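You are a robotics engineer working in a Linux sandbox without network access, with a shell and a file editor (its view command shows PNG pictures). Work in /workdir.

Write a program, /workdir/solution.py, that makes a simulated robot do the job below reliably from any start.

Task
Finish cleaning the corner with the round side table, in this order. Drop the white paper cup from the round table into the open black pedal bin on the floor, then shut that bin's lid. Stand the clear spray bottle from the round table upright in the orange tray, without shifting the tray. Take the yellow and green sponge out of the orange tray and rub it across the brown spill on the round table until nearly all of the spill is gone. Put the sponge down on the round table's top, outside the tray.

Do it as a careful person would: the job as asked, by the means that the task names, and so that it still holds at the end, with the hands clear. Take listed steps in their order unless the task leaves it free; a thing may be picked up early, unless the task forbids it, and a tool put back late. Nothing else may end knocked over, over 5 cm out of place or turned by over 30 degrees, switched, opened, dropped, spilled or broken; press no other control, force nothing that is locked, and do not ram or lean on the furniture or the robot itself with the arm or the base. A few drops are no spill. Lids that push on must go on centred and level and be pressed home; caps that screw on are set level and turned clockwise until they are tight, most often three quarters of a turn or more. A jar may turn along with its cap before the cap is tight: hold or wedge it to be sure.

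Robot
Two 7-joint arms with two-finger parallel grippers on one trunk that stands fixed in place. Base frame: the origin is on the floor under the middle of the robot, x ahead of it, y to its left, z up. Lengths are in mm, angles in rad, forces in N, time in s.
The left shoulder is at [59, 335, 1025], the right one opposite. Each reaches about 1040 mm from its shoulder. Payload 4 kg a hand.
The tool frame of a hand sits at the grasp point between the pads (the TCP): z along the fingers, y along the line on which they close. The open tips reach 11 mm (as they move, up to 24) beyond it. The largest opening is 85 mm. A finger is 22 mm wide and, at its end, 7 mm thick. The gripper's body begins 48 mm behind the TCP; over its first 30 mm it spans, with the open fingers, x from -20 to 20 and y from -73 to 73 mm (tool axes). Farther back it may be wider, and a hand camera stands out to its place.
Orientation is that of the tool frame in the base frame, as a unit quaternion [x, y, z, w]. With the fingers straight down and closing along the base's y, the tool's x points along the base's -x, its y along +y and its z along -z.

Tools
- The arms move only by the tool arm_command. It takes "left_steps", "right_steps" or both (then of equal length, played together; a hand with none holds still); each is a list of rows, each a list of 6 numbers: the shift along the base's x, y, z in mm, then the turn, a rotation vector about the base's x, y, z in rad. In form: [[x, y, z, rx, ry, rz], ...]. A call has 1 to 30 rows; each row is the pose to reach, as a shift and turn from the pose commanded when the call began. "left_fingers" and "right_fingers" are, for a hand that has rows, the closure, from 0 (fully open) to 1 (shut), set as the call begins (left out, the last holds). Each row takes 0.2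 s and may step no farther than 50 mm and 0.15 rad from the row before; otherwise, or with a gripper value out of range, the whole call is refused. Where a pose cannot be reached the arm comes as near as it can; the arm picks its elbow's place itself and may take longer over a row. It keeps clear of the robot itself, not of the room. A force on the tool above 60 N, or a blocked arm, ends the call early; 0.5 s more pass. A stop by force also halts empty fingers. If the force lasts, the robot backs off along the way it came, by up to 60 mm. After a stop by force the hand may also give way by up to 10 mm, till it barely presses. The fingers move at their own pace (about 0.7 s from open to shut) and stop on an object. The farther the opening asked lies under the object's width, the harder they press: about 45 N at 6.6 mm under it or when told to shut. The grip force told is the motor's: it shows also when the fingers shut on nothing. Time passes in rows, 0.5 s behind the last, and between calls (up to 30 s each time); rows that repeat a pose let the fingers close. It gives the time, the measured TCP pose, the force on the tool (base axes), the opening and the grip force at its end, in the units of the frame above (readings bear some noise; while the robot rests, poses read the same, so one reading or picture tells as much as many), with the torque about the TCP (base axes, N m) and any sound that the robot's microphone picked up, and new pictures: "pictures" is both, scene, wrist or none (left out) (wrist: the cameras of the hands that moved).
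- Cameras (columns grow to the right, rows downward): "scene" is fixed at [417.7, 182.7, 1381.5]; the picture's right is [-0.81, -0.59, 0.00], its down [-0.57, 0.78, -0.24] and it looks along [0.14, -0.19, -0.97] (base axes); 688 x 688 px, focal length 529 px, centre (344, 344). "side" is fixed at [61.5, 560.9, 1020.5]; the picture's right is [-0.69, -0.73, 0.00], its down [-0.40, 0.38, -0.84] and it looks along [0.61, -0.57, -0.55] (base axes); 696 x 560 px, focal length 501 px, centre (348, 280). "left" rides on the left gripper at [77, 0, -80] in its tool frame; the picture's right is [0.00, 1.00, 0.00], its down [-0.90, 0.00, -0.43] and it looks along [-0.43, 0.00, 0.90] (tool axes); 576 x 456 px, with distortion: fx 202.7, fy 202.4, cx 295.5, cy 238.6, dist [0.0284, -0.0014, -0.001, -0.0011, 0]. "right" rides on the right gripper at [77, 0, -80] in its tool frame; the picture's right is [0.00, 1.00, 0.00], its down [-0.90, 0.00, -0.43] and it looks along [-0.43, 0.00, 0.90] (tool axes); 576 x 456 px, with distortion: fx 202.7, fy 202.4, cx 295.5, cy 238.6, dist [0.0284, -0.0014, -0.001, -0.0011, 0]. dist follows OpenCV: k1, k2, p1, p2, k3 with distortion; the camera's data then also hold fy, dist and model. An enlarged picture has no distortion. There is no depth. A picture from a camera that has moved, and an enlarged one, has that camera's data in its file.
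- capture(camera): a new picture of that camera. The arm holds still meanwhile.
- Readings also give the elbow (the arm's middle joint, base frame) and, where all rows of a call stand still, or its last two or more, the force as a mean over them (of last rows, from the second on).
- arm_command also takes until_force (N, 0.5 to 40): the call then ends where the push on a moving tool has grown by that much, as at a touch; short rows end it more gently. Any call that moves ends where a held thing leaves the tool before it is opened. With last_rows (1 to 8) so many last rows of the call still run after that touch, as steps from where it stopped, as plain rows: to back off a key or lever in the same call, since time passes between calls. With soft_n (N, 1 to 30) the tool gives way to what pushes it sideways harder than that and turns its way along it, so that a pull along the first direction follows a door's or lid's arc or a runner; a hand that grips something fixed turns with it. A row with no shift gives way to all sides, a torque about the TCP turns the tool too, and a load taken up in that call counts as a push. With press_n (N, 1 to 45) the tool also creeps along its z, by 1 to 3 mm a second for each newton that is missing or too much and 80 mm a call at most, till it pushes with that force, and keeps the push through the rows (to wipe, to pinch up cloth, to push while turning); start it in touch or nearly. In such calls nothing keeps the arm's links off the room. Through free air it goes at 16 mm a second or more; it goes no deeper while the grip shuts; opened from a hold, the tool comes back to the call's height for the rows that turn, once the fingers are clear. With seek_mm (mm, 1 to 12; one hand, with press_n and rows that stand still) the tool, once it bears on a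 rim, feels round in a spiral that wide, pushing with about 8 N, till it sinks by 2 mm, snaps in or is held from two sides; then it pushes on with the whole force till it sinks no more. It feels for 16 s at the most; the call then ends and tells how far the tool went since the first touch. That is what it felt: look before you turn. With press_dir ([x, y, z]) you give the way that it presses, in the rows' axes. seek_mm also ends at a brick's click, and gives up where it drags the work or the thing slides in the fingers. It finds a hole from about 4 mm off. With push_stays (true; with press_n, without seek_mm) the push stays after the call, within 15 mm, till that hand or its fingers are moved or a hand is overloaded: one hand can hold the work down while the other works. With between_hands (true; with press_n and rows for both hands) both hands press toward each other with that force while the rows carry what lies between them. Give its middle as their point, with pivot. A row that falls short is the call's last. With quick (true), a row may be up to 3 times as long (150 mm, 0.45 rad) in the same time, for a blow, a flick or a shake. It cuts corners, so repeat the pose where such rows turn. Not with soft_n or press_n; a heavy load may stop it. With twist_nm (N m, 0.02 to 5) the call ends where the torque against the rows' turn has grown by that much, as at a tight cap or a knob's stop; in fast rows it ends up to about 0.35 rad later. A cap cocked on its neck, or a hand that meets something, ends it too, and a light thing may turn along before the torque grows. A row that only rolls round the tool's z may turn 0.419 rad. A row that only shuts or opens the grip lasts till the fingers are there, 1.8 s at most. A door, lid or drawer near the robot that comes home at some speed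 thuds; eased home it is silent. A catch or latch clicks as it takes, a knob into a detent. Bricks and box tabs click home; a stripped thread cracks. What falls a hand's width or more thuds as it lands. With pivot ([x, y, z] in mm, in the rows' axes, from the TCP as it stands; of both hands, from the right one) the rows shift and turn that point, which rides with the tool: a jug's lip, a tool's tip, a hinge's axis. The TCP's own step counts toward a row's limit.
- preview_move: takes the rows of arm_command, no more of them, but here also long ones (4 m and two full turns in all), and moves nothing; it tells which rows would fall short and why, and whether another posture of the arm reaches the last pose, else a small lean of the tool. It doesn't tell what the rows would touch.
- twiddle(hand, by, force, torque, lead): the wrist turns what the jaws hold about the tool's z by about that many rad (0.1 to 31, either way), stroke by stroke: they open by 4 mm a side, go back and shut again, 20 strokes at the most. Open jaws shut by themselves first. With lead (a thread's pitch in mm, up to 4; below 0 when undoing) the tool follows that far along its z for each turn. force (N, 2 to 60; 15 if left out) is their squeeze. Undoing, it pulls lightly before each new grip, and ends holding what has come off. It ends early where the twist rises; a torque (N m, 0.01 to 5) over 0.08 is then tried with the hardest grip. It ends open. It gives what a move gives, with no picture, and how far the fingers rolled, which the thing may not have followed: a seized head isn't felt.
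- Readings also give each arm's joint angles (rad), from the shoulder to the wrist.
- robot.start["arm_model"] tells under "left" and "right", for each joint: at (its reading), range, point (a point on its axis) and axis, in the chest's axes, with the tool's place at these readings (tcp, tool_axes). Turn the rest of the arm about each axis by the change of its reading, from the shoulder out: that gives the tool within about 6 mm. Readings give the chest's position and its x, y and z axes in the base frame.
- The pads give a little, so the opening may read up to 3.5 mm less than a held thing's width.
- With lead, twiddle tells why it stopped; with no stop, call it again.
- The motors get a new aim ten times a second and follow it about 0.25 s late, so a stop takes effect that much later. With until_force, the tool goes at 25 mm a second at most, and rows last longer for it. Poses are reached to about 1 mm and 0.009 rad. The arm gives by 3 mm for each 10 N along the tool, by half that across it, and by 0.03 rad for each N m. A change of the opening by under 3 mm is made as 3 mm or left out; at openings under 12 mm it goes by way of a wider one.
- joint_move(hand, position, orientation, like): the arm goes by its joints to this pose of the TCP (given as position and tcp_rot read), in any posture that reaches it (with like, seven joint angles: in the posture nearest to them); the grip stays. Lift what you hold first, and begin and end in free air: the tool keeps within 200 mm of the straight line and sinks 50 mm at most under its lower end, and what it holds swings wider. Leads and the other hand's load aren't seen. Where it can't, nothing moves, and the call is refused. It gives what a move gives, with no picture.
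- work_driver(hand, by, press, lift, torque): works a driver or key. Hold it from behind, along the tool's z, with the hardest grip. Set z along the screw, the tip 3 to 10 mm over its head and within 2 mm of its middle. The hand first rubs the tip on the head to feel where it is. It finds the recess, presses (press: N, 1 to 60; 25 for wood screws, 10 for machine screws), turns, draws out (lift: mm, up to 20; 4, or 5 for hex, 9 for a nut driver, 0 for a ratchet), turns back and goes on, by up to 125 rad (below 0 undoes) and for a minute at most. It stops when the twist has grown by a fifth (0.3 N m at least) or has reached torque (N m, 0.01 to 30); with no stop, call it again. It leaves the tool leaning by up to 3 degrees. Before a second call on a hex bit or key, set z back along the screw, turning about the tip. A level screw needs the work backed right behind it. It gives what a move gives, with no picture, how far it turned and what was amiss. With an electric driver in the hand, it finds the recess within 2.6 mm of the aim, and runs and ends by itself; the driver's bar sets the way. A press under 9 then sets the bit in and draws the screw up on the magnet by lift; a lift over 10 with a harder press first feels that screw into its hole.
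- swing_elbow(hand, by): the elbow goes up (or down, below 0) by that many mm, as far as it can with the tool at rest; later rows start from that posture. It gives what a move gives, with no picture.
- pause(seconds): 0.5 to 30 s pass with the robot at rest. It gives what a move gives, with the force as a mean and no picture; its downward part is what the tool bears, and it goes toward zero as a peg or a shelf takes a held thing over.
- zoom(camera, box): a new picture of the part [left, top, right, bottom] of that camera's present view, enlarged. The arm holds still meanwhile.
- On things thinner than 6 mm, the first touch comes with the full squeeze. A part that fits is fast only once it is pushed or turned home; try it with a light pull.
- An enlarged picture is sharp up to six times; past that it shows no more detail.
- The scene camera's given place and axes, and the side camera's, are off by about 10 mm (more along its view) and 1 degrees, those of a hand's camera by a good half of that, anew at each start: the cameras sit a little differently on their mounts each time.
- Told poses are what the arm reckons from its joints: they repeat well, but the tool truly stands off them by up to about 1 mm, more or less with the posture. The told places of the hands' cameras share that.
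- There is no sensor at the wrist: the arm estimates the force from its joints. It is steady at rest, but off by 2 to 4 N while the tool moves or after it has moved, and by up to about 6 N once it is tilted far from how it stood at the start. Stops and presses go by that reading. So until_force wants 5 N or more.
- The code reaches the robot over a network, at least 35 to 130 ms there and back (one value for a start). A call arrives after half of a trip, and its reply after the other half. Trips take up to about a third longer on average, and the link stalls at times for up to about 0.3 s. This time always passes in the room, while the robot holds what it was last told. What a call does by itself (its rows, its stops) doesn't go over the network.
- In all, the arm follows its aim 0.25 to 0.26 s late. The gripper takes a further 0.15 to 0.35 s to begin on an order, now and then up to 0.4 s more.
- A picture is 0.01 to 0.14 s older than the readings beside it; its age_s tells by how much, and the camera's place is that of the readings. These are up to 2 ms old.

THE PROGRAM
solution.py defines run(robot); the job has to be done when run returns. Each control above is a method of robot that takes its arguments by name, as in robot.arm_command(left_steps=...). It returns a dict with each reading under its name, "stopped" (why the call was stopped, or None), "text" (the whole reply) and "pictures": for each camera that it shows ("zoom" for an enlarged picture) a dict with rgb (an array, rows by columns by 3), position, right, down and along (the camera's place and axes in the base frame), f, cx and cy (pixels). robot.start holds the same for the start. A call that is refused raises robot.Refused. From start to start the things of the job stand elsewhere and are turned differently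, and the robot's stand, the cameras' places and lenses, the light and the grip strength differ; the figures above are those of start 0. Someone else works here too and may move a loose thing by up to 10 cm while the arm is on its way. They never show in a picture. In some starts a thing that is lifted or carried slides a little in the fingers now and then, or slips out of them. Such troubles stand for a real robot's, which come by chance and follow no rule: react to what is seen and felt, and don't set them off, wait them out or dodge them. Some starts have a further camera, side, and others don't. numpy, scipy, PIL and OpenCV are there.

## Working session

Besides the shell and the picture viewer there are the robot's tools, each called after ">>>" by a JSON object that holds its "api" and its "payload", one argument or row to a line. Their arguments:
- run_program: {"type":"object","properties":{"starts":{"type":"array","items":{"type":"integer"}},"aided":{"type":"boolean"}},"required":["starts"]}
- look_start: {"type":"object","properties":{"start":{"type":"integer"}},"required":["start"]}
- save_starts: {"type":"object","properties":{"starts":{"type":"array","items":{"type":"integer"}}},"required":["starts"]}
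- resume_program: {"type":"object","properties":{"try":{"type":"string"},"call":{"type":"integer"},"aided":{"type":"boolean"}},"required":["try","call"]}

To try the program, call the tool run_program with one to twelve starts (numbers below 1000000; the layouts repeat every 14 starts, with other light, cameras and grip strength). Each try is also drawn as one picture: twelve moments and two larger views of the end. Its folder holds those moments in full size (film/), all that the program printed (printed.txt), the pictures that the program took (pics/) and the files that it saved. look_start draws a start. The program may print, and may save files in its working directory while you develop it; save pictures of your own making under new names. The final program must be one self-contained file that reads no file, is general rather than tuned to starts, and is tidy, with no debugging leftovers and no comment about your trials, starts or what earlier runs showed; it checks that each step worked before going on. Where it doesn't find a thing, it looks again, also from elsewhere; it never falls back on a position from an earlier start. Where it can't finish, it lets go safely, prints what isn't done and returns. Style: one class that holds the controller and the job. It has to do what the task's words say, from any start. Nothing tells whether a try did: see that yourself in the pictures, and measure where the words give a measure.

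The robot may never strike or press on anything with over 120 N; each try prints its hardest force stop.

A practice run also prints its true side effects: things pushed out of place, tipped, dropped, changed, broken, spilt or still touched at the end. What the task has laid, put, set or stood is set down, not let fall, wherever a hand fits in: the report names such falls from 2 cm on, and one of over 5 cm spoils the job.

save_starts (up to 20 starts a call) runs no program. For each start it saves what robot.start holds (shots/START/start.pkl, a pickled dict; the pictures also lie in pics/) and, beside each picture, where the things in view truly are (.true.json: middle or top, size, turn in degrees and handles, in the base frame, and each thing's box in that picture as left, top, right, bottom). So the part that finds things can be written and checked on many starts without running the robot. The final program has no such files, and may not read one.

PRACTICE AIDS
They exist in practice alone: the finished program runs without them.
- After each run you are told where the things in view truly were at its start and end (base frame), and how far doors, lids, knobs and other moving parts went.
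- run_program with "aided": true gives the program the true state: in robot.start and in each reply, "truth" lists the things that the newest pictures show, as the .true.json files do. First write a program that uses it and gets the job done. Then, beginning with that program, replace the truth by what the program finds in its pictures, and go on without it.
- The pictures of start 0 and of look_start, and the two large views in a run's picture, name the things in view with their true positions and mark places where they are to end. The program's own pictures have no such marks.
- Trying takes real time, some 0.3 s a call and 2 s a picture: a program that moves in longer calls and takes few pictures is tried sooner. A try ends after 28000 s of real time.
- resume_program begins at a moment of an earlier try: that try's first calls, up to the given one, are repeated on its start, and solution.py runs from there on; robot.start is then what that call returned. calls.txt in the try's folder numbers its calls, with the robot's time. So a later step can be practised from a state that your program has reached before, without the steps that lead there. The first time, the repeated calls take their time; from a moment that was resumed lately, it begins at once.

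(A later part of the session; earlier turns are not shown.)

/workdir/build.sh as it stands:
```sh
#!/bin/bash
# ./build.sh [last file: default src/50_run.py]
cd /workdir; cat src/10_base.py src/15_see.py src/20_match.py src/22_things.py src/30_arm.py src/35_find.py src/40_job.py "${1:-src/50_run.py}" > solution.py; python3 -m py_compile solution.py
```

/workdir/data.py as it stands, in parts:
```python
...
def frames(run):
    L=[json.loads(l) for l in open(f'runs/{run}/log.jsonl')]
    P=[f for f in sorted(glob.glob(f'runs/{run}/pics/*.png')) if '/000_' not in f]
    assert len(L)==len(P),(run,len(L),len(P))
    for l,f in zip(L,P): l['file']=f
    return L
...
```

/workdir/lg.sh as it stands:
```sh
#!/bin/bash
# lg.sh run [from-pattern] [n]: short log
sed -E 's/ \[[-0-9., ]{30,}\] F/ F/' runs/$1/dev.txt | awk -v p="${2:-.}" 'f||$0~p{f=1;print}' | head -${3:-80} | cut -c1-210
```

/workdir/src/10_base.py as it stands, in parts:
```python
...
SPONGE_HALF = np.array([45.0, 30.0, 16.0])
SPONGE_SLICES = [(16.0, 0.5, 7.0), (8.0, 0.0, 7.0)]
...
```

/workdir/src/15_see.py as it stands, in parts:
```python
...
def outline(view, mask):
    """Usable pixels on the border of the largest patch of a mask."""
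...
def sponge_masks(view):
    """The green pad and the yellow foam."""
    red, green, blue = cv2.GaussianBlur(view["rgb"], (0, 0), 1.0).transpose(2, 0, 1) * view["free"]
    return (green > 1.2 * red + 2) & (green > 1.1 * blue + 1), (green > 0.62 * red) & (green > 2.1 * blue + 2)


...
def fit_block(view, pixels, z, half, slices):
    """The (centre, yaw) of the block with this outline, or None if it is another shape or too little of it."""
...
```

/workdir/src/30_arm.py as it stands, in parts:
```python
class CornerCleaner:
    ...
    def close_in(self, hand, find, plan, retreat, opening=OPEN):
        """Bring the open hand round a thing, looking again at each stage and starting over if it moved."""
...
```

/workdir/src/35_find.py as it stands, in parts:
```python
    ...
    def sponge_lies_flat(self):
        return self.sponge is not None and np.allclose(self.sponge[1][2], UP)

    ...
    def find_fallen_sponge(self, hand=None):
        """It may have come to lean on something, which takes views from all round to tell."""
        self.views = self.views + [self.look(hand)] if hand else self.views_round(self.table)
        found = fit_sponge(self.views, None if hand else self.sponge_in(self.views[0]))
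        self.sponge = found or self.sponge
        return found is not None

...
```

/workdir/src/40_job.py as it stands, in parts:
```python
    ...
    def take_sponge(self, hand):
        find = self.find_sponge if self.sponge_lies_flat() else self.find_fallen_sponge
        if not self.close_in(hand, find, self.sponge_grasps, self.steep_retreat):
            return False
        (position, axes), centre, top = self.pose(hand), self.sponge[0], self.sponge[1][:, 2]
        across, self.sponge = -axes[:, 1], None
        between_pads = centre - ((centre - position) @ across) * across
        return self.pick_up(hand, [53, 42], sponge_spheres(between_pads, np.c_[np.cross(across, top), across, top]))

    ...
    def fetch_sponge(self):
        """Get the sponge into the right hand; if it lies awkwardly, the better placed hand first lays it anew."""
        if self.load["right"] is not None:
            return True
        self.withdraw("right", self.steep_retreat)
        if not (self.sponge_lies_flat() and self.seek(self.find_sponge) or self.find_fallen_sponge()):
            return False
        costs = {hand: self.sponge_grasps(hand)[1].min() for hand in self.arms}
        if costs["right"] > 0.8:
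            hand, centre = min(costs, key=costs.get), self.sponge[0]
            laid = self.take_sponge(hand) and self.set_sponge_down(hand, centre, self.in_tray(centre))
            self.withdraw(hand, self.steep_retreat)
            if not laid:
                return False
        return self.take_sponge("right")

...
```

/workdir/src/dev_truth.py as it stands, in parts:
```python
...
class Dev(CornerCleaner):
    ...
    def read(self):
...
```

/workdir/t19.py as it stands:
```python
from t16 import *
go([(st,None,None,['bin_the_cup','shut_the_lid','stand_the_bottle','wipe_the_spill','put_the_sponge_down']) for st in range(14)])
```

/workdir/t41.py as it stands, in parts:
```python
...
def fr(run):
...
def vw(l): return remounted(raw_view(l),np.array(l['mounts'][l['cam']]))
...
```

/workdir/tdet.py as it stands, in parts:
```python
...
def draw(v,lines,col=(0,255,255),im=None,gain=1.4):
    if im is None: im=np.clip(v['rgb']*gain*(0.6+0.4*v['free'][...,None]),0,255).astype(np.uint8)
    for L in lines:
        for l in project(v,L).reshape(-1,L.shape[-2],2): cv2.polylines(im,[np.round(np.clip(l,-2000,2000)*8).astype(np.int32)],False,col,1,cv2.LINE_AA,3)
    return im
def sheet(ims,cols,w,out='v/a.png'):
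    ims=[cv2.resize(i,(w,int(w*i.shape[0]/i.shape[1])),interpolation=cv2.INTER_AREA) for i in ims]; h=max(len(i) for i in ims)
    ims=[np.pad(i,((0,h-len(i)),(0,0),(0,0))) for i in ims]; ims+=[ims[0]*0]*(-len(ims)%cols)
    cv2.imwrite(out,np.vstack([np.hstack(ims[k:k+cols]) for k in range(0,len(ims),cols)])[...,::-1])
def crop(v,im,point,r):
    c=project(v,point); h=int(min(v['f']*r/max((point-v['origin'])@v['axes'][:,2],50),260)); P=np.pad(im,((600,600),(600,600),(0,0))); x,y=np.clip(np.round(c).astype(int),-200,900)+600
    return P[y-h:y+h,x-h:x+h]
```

```bash
cd /workdir && cat > t49.py <<'EOF'
from t41 import *
import glob
from multiprocessing import Pool
def one(run):
    n=g=0; bad=[]
    for l in frames(run)[7:]:
        v=vw(l); r=[fit_block(v,outline(v,m),538.5,SPONGE_HALF[:2],SPONGE_SLICES) for m in sponge_masks(v)]
        n+=1; g+=r[0] is not None
        if r[1] is not None: bad.append((l['file'][-14:],l['who'][:2],r[0] is not None,r[1][0].round().tolist()))
    return run,n,g,bad
with Pool(2) as P:
    for r in P.imap(one,[d.split('/')[1] for d in sorted(glob.glob('runs/027_*')+glob.glob('runs/022_*'))]): print(*r)
EOF
python3 t49.py; cat src/dev_log.py src/dev_slip.py > src/dev_both.py && ./build.sh src/dev_both.py && awk 'length>120' src/[1-5]*.py; python3 t19.py | tail -15 | cut -c1-60
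```

```text
022_start133 38 26 []
022_start134 38 29 []
022_start135 38 26 []
022_start136 38 28 []
022_start137 38 26 []
022_start138 38 27 []
022_start139 38 26 []
022_start140 48 37 []
022_start141 38 27 []
022_start143 38 27 []
022_start184 32 22 []
022_start198 33 21 []
027_start144 32 23 []
027_start145 33 20 [('s/182_zoom.png', ['find_loose', 'find_sponge'], True, [646.0, -243.0, 538.0])]
027_start146 32 21 []
027_start147 32 23 []
027_start148 32 22 []
027_start149 32 23 [('/138_right.png', ['find_loose', 'find_sponge'], True, [772.0, 2.0, 538.0]), ('/140_right.png', ['find_loose', 'find_sponge'], True, [772.0, 5.0, 538.0]), ('/178_right.png', ['find_loose', 'find_sponge'], True, [672.0, -212.0, 538.0])]
027_start150 32 23 []
027_start151 36 24 [('s/139_left.png', ['find_loose', 'find_sponge'], True, [742.0, -45.0, 538.0]), ('/189_right.png', ['find_loose', 'find_sponge'], True, [630.0, -256.0, 538.0]), ('s/192_zoom.png', ['find_loose', 'find_sponge'], True, [628.0, -251.0, 538.0])]
027_start152 32 24 []
027_start153 34 23 [('s/181_zoom.png', ['find_loose', 'find_sponge'], True, [699.0, -161.0, 538.0])]
027_start154 32 22 []
027_start212 32 21 []
0 None (-195, -134) 00000 (-21, 115) {} 7
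1 None (-178, -143) 00000 (-21, 115) {} 7
2 None (25, -132) 00000 (-22, 115) {} 7
3 None (-196, -120) 00000 (-22, 115) {} 7
4 None (-213, -112) 00000 (-22, 115) {} 6
5 None (-197, -129) 00000 (-21, 115) {} 7
6 None (-180, -128) 00000 (-21, 115) {} 7
7 None (-190, -127) 00000 (-21, 115) {} 6
8 None (-192, -132) 00000 (-22, 115) {} 7
9 None (-173, -170) 00000 (-21, 115) {} 7
10 None (-173, -148) 00000 (-21, 115) {} 7
11 None (-197, -129) 00000 (-21, 115) {} 7
12 None (-195, -126) 00000 (-21, 115) {} 6
13 None (-213, -112) 00000 (-22, 115) {} 6
14 cases
```

>>> {"api": "run_program", "payload": {
  "starts": [112,105,103,104]
}}

```text
start 112: the program ran to its end; ended at 402 s after 264 calls; force stops 0; side effects: sponge was dropped, not set down; sponge was let fall 8 cm into its place; picture: runs/032_start112/film.png
truly, at the start (base frame, mm): used paper cup middle [580.0, -124.0, 556.0], turned -56.0 degrees; inner pail middle [536.0, 225.0, 173.0], turned -42.0 degrees; floor bin lid middle [653.0, 355.0, 427.0], turned to 98.0 degrees (shut 0.0, open 98.0); spray bottle middle [672.0, -332.0, 593.0], turned -45.0 degrees; orange tray top [800.0, -36.0, 524.0], turned -57.0 degrees; sponge middle [767.0, 14.0, 540.0]; round side table top [675.0, -220.0, 521.0], turned -45.0 degrees; clear spray bottle trigger middle [653.0, -313.0, 672.0], turned to -0.0 degrees (shut 0.0, open 20.0); spray head middle [666.0, -326.0, 618.0], turned -45.0 degrees
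truly, at the end (base frame, mm): used paper cup middle [578.0, 218.0, 88.0], turned -53.0 degrees; inner pail middle [536.0, 225.0, 173.0], turned -42.0 degrees; floor bin lid middle [549.0, 240.0, 331.0], turned to -0.0 degrees (shut 0.0, open 98.0); spray bottle middle [795.0, -122.0, 596.0], turned -29.0 degrees; orange tray top [800.0, -36.0, 524.0], turned -57.0 degrees; sponge middle [711.0, -26.0, 564.0]; round side table top [675.0, -220.0, 521.0], turned -45.0 degrees
truly, parts that move: floor bin lid turns from 0 (shut) to 98 (open) degrees: 98 at the start, -0 to 98 on the way, -0 at the end; clear spray bottle trigger turns from 0 (shut) to 20 (open) degrees: -0 at the start, -0 to -0 on the way, -0 at the end; floor bin pail handle turns from 0 (shut) to 180 (open) degrees: -0 at the start, -0 to -0 on the way, -0 at the end; floor bin pedal turns from 0 (shut) to 10 (open) degrees: -0 at the start, -0 to -0 on the way, -0 at the end
Not done: wiping up the spill; putting the sponge down on the table; leaving the bottle upright in the tray and the tray where it stood

start 105: the program ran to its end; ended at 243 s after 165 calls; force stops 0; side effects: sponge was dropped, not set down; sponge was let fall 11 cm into its place; picture: runs/032_start105/film.png
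truly, at the start (base frame, mm): used paper cup middle [589.0, -193.0, 556.0], turned 142.0 degrees; inner pail middle [536.0, 154.0, 173.0], turned -42.0 degrees; floor bin lid middle [653.0, 284.0, 427.0], turned to 98.0 degrees (shut 0.0, open 98.0); spray bottle middle [672.0, -403.0, 593.0], turned -45.0 degrees; orange tray top [800.0, -106.0, 524.0], turned -57.0 degrees; sponge middle [767.0, -56.0, 540.0]; round side table top [675.0, -291.0, 521.0], turned -45.0 degrees; clear spray bottle trigger middle [653.0, -384.0, 672.0], turned to -0.0 degrees (shut 0.0, open 20.0); spray head middle [666.0, -397.0, 618.0], turned -45.0 degrees; plastic tray middle [800.0, -106.0, 543.0], turned -57.0 degrees
truly, at the end (base frame, mm): used paper cup middle [561.0, 140.0, 88.0], turned 171.0 degrees; inner pail middle [536.0, 154.0, 173.0], turned -42.0 degrees; floor bin lid middle [549.0, 169.0, 331.0], turned to -0.0 degrees (shut 0.0, open 98.0); spray bottle middle [798.0, -193.0, 596.0], turned -28.0 degrees; orange tray top [800.0, -106.0, 524.0], turned -57.0 degrees; sponge middle [717.0, -66.0, 540.0]; round side table top [675.0, -291.0, 521.0], turned -45.0 degrees
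truly, parts that move: floor bin lid turns from 0 (shut) to 98 (open) degrees: 98 at the start, -0 to 98 on the way, -0 at the end; clear spray bottle trigger turns from 0 (shut) to 20 (open) degrees: -0 at the start, -0 to -0 on the way, -0 at the end; floor bin pail handle turns from 0 (shut) to 180 (open) degrees: -0 at the start, -0 to -0 on the way, -0 at the end; floor bin pedal turns from 0 (shut) to 10 (open) degrees: -0 at the start, -0 to -0 on the way, -0 at the end
Not done: wiping up the spill; putting the sponge down on the table; leaving the bottle upright in the tray and the tray where it stood

start 103: the program ran to its end; ended at 304 s after 193 calls; force stops 0; side effects: none; picture: runs/032_start103/film.png
truly, at the start (base frame, mm): used paper cup middle [547.0, -155.0, 556.0], turned -146.0 degrees; inner pail middle [501.0, 190.0, 173.0], turned -42.0 degrees; floor bin lid middle [617.0, 319.0, 427.0], turned to 98.0 degrees (shut 0.0, open 98.0); spray bottle middle [636.0, -368.0, 593.0], turned -45.0 degrees; orange tray top [764.0, -71.0, 524.0], turned -57.0 degrees; sponge middle [732.0, -21.0, 540.0]; round side table top [639.0, -256.0, 521.0], turned -45.0 degrees; spray head middle [630.0, -362.0, 618.0], turned -45.0 degrees; plastic tray middle [764.0, -71.0, 543.0], turned -57.0 degrees; round side table middle [777.0, -203.0, 261.0], turned -45.0 degrees
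truly, at the end (base frame, mm): used paper cup middle [539.0, 191.0, 88.0], turned -96.0 degrees; inner pail middle [501.0, 190.0, 173.0], turned -42.0 degrees; floor bin lid middle [514.0, 204.0, 331.0], turned to -0.0 degrees (shut 0.0, open 98.0); spray bottle middle [763.0, -161.0, 596.0], turned -29.0 degrees; orange tray top [765.0, -71.0, 524.0], turned -57.0 degrees; sponge middle [638.0, -248.0, 537.0]; round side table top [639.0, -256.0, 521.0], turned -45.0 degrees
truly, parts that move: floor bin lid turns from 0 (shut) to 98 (open) degrees: 98 at the start, -0 to 98 on the way, -0 at the end; clear spray bottle trigger turns from 0 (shut) to 20 (open) degrees: -0 at the start, -0 to -0 on the way, -0 at the end; floor bin pail handle turns from 0 (shut) to 180 (open) degrees: -0 at the start, -0 to -0 on the way, -0 at the end; floor bin pedal turns from 0 (shut) to 10 (open) degrees: -0 at the start, -0 to -0 on the way, -0 at the end
The corner is clean.

start 104: the program ran to its end; ended at 322 s after 194 calls; force stops 0; side effects: none; picture: runs/032_start104/film.png
truly, at the start (base frame, mm): used paper cup middle [559.0, -95.0, 556.0], turned 17.0 degrees; inner pail middle [501.0, 260.0, 173.0], turned -42.0 degrees; floor bin lid middle [617.0, 390.0, 427.0], turned to 98.0 degrees (shut 0.0, open 98.0); spray bottle middle [637.0, -297.0, 593.0], turned -45.0 degrees; orange tray top [764.0, 0.0, 524.0], turned -57.0 degrees; sponge middle [732.0, 50.0, 540.0]; round side table top [639.0, -185.0, 521.0], turned -45.0 degrees; clear spray bottle trigger middle [618.0, -278.0, 672.0], turned to -0.0 degrees (shut 0.0, open 20.0); spray head middle [630.0, -291.0, 618.0], turned -45.0 degrees; plastic tray middle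 [764.0, 0.0, 543.0], turned -57.0 degrees
truly, at the end (base frame, mm): used paper cup middle [527.0, 260.0, 88.0], turned 43.0 degrees; inner pail middle [501.0, 260.0, 173.0], turned -42.0 degrees; floor bin lid middle [514.0, 275.0, 331.0], turned to -0.0 degrees (shut 0.0, open 98.0); spray bottle middle [844.0, -35.0, 596.0], turned -23.0 degrees; orange tray top [764.0, 0.0, 524.0], turned -57.0 degrees; sponge middle [636.0, -178.0, 537.0]; round side table top [639.0, -185.0, 521.0], turned -45.0 degrees
truly, parts that move: floor bin lid turns from 0 (shut) to 98 (open) degrees: 98 at the start, -0 to 98 on the way, -0 at the end; clear spray bottle trigger turns from 0 (shut) to 20 (open) degrees: -0 at the start, -0 to -0 on the way, -0 at the end; floor bin pail handle turns from 0 (shut) to 180 (open) degrees: -0 at the start, -0 to -0 on the way, -0 at the end; floor bin pedal turns from 0 (shut) to 10 (open) degrees: -0 at the start, -0 to -0 on the way, -0 at the end
The corner is clean.
```

```bash
cd /workdir; for s in 112 105 103 104; do echo "== $s"; ./lg.sh 032_start$s INJECT 400 | grep -E -v "^[lr] .*(travel|close_in|back_off)" | cut -c1-130 | head -9; done; cat > t47.py <<'EOF'
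from t41 import *
ims=[]
for run,c in (('032_start112',[711,-26,564]),('032_start105',[717,-66,540])):
    F=fr(run); k=[i for i,l in enumerate(F) if l['cam']=='scene' and 'views_round' in l['who'] and 'find_fallen_sponge' in ' '.join(l['who'])][0]
    for l in F[k:k+5]:
        v=vw(l); ims.append(crop(v,draw(v,[],gain=1.0),np.array(c,float),120))
sheet(ims,5,250)
EOF
python3 t47.py
```

```text
== 112
INJECT rub 0.36
TRAVEL FAILED right [ 704. -256.  567.] None
STEP wipe_the_spill False
   find_spill None True [1891, 1898]
r 208.1 1 command/grip/grip [697 -62 669] F [3.0, 3.0, -1.2] w 85.1 0.1 
   find_fallen_sponge None True [[743.1, -33.0, 575.7], [-30, [0.72, -0.65, 0.24]]]
   find_fallen_sponge left True [[743.2, -33.0, 575.6], [-30, [0.72, -0.65, 0.24]]]
   find_fallen_sponge left True [[742.7, -32.6, 576.3], [149, [0.71, -0.66, 0.23]]]
   find_fallen_sponge left True [[742.6, -32.6, 576.8], [149, [0.71, -0.66, 0.23]]]
== 105
INJECT rub 0.35
TRAVEL FAILED right [ 709. -313.  567.] None
STEP wipe_the_spill False
   find_spill None True [1902, 1904]
r 210.3 1 command/grip/grip [703 -87 670] F [0.3, 0.2, 0.0] w 85.0 0.0 
   find_fallen_sponge None True [[718.2, -66.3, 540.0], [33, [0.0, 0.0, 1.0]]]
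STEP wipe_the_spill False
   find_spill None True [1923, 1904]
   find_sponge None True [[718.1, -66.4, 540.0], [33, [0.0, 0.0, 1.0]]]
== 103
INJECT rub 0.45
TRAVEL FAILED right [ 659. -299.  566.] None
STEP wipe_the_spill False
   find_spill None True [1877, 1919]
r 210.6 1 command/grip/grip [ 644 -160  638] F [0.7, 0.9, -0.7] w 84.8 0.2 
   find_fallen_sponge None True [[636.1, -166.6, 561.1], [41, [-0.47, -0.19, 0.86]]]
   find_fallen_sponge right True [[635.1, -165.8, 561.3], [41, [-0.49, -0.17, 0.85]]]
   find_fallen_sponge right True [[634.4, -165.4, 561.6], [41, [-0.5, -0.18, 0.85]]]
   find_fallen_sponge right True [[633.8, -165.1, 562.4], [-138, [-0.51, -0.19, 0.84]]]
== 104
INJECT rub 0.42
TRAVEL FAILED right [ 667. -224.  566.] None
STEP wipe_the_spill False
   find_spill None True [1920, 1944]
r 214.3 1 command/grip/grip [651  -4 710] F [-0.3, -0.9, -0.9] w 85.3 0.1 
   find_fallen_sponge None True [[788.5, 61.3, 557.6], [89, [-0.66, 0.06, 0.75]]]
   find_fallen_sponge right True [[788.2, 61.7, 557.2], [89, [-0.65, 0.06, 0.76]]]
   find_fallen_sponge right True [[787.8, 62.0, 556.6], [89, [-0.65, 0.05, 0.76]]]
   find_fallen_sponge right True [[787.3, 62.2, 556.1], [89, [-0.66, 0.06, 0.75]]]
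```

View /workdir/v/a.png

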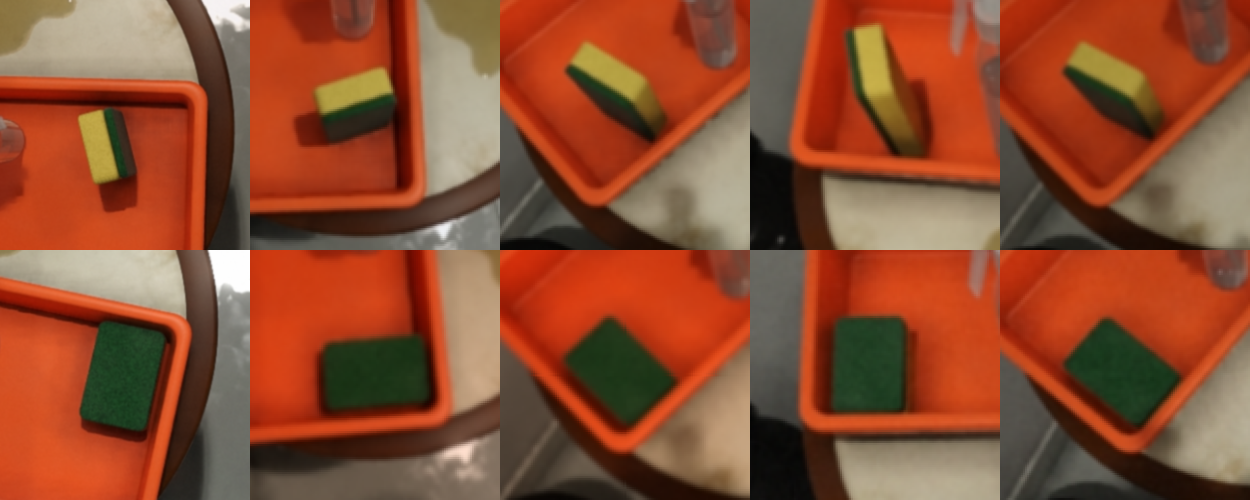

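```bash
cd /workdir && ./lg.sh 032_start112 INJECT 400 | grep -E -v "^[lr] .*(travel/travel)" | cut -c1-200 | sed -n 6,44p
```

```text
r 209.8 5 command/back_off/let_go [681 -74 758] F [3.3, 0.3, 0.0] w 85.1 0.1 
   find_fallen_sponge None True [[743.1, -33.0, 575.7], [-30, [0.72, -0.65, 0.24]]]
   find_fallen_sponge left True [[743.2, -33.0, 575.6], [-30, [0.72, -0.65, 0.24]]]
l 247.4 5 command/close_in/take_sponge [732 -25 654] F [-1.0, -0.9, 0.3] w 85.1 0.0 
   find_fallen_sponge left True [[742.7, -32.6, 576.3], [149, [0.71, -0.66, 0.23]]]
l 251.2 3 command/close_in/take_sponge [737 -28 620] F [-1.2, -0.2, -0.1] w 85.1 0.0 
   find_fallen_sponge left True [[742.6, -32.6, 576.8], [149, [0.71, -0.66, 0.23]]]
l 255.4 3 command/close_in/take_sponge [741 -33 584] F [-2.2, -1.6, -0.6] w 85.1 0.0 
   find_fallen_sponge left True [[742.7, -32.6, 576.5], [149, [0.71, -0.66, 0.23]]]
l 259.1 1 command/grip/grip [742 -33 585] F [-1.4, -1.2, 0.7] w 55.1 5.7 
l 260.6 1 command/pick_up/take_sponge [742 -34 592] F [-0.9, -1.0, -1.0] w 55.1 4.7 
l 262.7 1 command/grip/grip [742 -34 592] F [-0.5, -1.6, -0.9] w 44.6 7.7 
l 263.5 1 command/pick_up/take_sponge [742 -34 598] F [-1.2, -2.0, -2.2] w 44.6 7.8 
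l 268.1 3 command/lower/set_sponge_down [742 -26 583] F [-0.9, 1.4, 2.0] w 44.9 8.0 ['stopped in row 3 (left hand): the force on the tool changed by as much as was asked; the commanded pose now li']
l 270.2 1 command/grip/grip [740 -23 577] F [-1.8, -0.1, -0.9] w 84.8 0.1 
l 272.5 5 command/back_off/let_go [710 -33 654] F [-0.8, 0.8, -2.2] w 84.8 0.2 
   find_sponge left True [[706.8, -19.7, 540.0], [13, [0.0, 0.0, 1.0]]]
   find_sponge right True [[703.9, -21.7, 540.0], [15, [0.0, 0.0, 1.0]]]
r 285.7 5 command/close_in/take_sponge [696 -33 628] F [0.4, 0.6, 0.1] w 85.1 0.1 
   find_sponge right False [[703.9, -21.7, 540.0], [15, [0.0, 0.0, 1.0]]]
r 287.7 2 command/back_off/close_in [694 -33 649] F [2.7, 4.4, -2.2] w 85.1 0.2 
STEP wipe_the_spill False
   find_spill None True [1863, 1898]
   find_sponge None True [[712.7, -25.4, 540.0], [23, [0.0, 0.0, 1.0]]]
   find_sponge right False [[712.7, -25.4, 540.0], [23, [0.0, 0.0, 1.0]]]
STEP wipe_the_spill False
   find_spill None True [1869, 1898]
   find_sponge None True [[712.7, -25.4, 540.0], [23, [0.0, 0.0, 1.0]]]
   find_sponge right True [[705.9, -20.4, 540.0], [13, [0.0, 0.0, 1.0]]]
r 309.6 5 command/close_in/take_sponge [698 -30 629] F [0.8, 2.2, 1.1] w 85.1 0.1 
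   find_sponge right False [[705.9, -20.4, 540.0], [13, [0.0, 0.0, 1.0]]]
r 310.8 2 command/back_off/close_in [696 -32 649] F [1.1, 4.0, -1.4] w 85.1 0.0 
STEP wipe_the_spill False
   find_spill None True [1851, 1898]
   find_sponge None True [[712.7, -25.3, 540.0], [23, [0.0, 0.0, 1.0]]]
   find_sponge right False [[712.7, -25.3, 540.0], [23, [0.0, 0.0, 1.0]]]
STEP wipe_the_spill False
   find_spill None True [1875, 1898]
   find_sponge None True [[712.6, -25.4, 540.0], [23, [0.0, 0.0, 1.0]]]
```

```bash
cd /workdir && python3 - <<'EOF'
def sub(f,a,b,n=1):
    s=open(f).read(); assert s.count(a)==n,(f,a,s.count(a)); open(f,'w').write(s.replace(a,b))
f='src/40_job.py'
sub(f,'''        if not self.close_in(hand, find, self.sponge_grasps, self.steep_retreat):
            return False
''','''        if not self.close_in(hand, find, self.sponge_grasps, self.steep_retreat):
            self.sponge = None      # so that it is looked at from all round next time
            return False
''')
sub(f,'''            hand, centre = min(costs, key=costs.get), self.sponge[0]
''','''            hand, centre, was_flat = min(costs, key=costs.get), self.sponge[0], self.sponge_lies_flat()
''')
sub(f,'''            if not laid:
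                return False
''','''            if not (laid and (was_flat or self.find_fallen_sponge())):
                return False
''')
EOF
sed -n '/def sponge_grasps/,/def strokes/p' src/40_job.py; ./build.sh src/dev_log.py; awk 'length>120' src/[1-5]*.py; python3 t19.py | cut -c1-50 | tr '\n' ';'; rm -rf old/src_033; cp -r src old/src_033
```

```text
    def sponge_grasps(self, hand, sponge=None):
        """Grasps across the sponge's width, also askew or off its middle; on a given sponge, only square ones."""
        centre, axes = sponge or self.sponge
        off = wrap(bearing(axes[:, 1]) - 90 - self.radial(hand, centre))
        axes = axes if abs(off) < 90 else axes @ turn(UP, 180)
        tilts = range(10, 51, 5) if sponge or self.sponge_lies_flat() else range(-80, 131, 10)
        liberties = ([0], [0], [0]) if sponge else ((0, -12, 12, -24, 24), (0, -20), (0, -7, 7))
        grasps, costs = [], []
        for tilt, skew, along, across in itertools.product(tilts, *liberties):
            if abs(skew) / 3 + abs(across) < 12:
                t = np.radians(tilt)
                height = finger_tip(44) * np.cos(t) + 11 * np.sin(t) + 10 - SPONGE_HALF[2]
                point = np.array([along, across, height]) - 8 * np.sin(t) * heading(skew)
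                grasps.append((centre + axes @ point, axes @ hand_axes(skew, tilt)))
                askew = abs(skew) / 16 + (abs(along) + 2 * abs(across)) / 30
                costs.append(((tilt - 30) / 40) ** 2 + (wrap(off, 180) / 120) ** 2 + askew)
        return self.rated(hand, grasps, costs, {"sponge": None, "table": 8, "tray": 10}, self.steep_retreat)

    def take_sponge(self, hand):
        find = self.find_sponge if self.sponge_lies_flat() else self.find_fallen_sponge
        if not self.close_in(hand, find, self.sponge_grasps, self.steep_retreat):
            self.sponge = None      # so that it is looked at from all round next time
            return False
        (position, axes), centre, top = self.pose(hand), self.sponge[0], self.sponge[1][:, 2]
        across, self.sponge = -axes[:, 1], None
        between_pads = centre - ((centre - position) @ across) * across
        return self.pick_up(hand, [53, 42], sponge_spheres(between_pads, np.c_[np.cross(across, top), across, top]))

    def sponge_pose_at(self, hand, foot, az):
        """The pose that puts the held sponge on foot with its length along az, as flat as the grasp allows."""
        x, _, z, _ = self.load[hand][1] - self.load[hand][0]
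        axes = hand_axes(az, np.clip(30 + wrap(bearing([-z, x]) - 30, 180), 5, 55))
        lowest = (self.load[hand][:, :3] @ axes[2] - self.load[hand][:, 3]).min()
        return foot - np.r_[axes[:2] @ self.load_centre(hand), lowest], axes

    def set_sponge_down(self, hand, near, in_tray):
        """Lay the held sponge close to a point, where the right hand can take it, and see it lie."""
        options = []
        for dx, dy, az in itertools.product(range(-90, 91, 15), range(-90, 91, 15), range(-40, 41, 10)):
            foot = np.array([near[0] + dx, near[1] + dy, self.table[2] + TRAY_FLOOR * in_tray])
            if self.in_tray(foot) == in_tray and np.linalg.norm(foot - self.table) < TABLE_RADIUS - 60:
                options.append((foot, az))
        poses = [self.sponge_pose_at(hand, *option) for option in options]
        costs = np.array([(np.linalg.norm((foot - near)[:2]) / 200) ** 2 for foot, _ in options])
        costs += self.crowding(hand, poses, self.load[hand], {"table": None, "tray": 15})
        costs += self.crowding(hand, poses, hand_spheres(OPEN), {"table": None, "tray": 10})
        for k in np.flatnonzero(costs < costs.min() + 1):
            costs[k] += min(self.sponge_grasps("right", self.flat_sponge(*options[k]))[1].min(), 5) - 5
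        if np.isinf(costs.min()) or not self.carry(hand, shifted(poses[int(np.argmin(costs))], 12 * UP)):
            return False
        self.lower(hand, 18)
        self.let_go(hand, self.steep_retreat)
        return self.find_sponge(hand)

    def fetch_sponge(self):
        """Get the sponge into the right hand; if it lies awkwardly, the better placed hand first lays it anew."""
        if self.load["right"] is not None:
            return True
        self.withdraw("right", self.steep_retreat)
        if not (self.sponge_lies_flat() and self.seek(self.find_sponge) or self.find_fallen_sponge()):
            return False
        costs = {hand: self.sponge_grasps(hand)[1].min() for hand in self.arms}
        if costs["right"] > 0.8:
            hand, centre, was_flat = min(costs, key=costs.get), self.sponge[0], self.sponge_lies_flat()
            laid = self.take_sponge(hand) and self.set_sponge_down(hand, centre, self.in_tray(centre))
            self.withdraw(hand, self.steep_retreat)
            if not (laid and (was_flat or self.find_fallen_sponge())):
                return False
        return self.take_sponge("right")

    def strokes(self, hand, spill):
0 None (-195, -134) 00000 (-21, 115) {} 7;1 None (-178, -143) 00000 (-21, 115) {} 7;2 None (25, -132) 00000 (-22, 115) {} 7;3 None (-196, -120) 00000 (-22, 115) {} 7;4 None (-213, -112) 00000 (-22, 115) {} 7;5 None (-197, -129) 00000 (-21, 115) {} 7;6 None (-180, -128) 00000 (-21, 115) {} 7;7 None (-190, -127) 00000 (-21, 115) {} 6;8 None (-192, -132) 00000 (-22, 115) {} 6;9 None (-173, -170) 00000 (-21, 115) {} 7;10 None (-173, -148) 00000 (-21, 115) {} 7;11 None (-197, -129) 00000 (-21, 115) {} 7;12 None (-195, -126) 00000 (-21, 115) {} 7;13 None (-213, -112) 00000 (-22, 115) {} 7;14 cases;
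```

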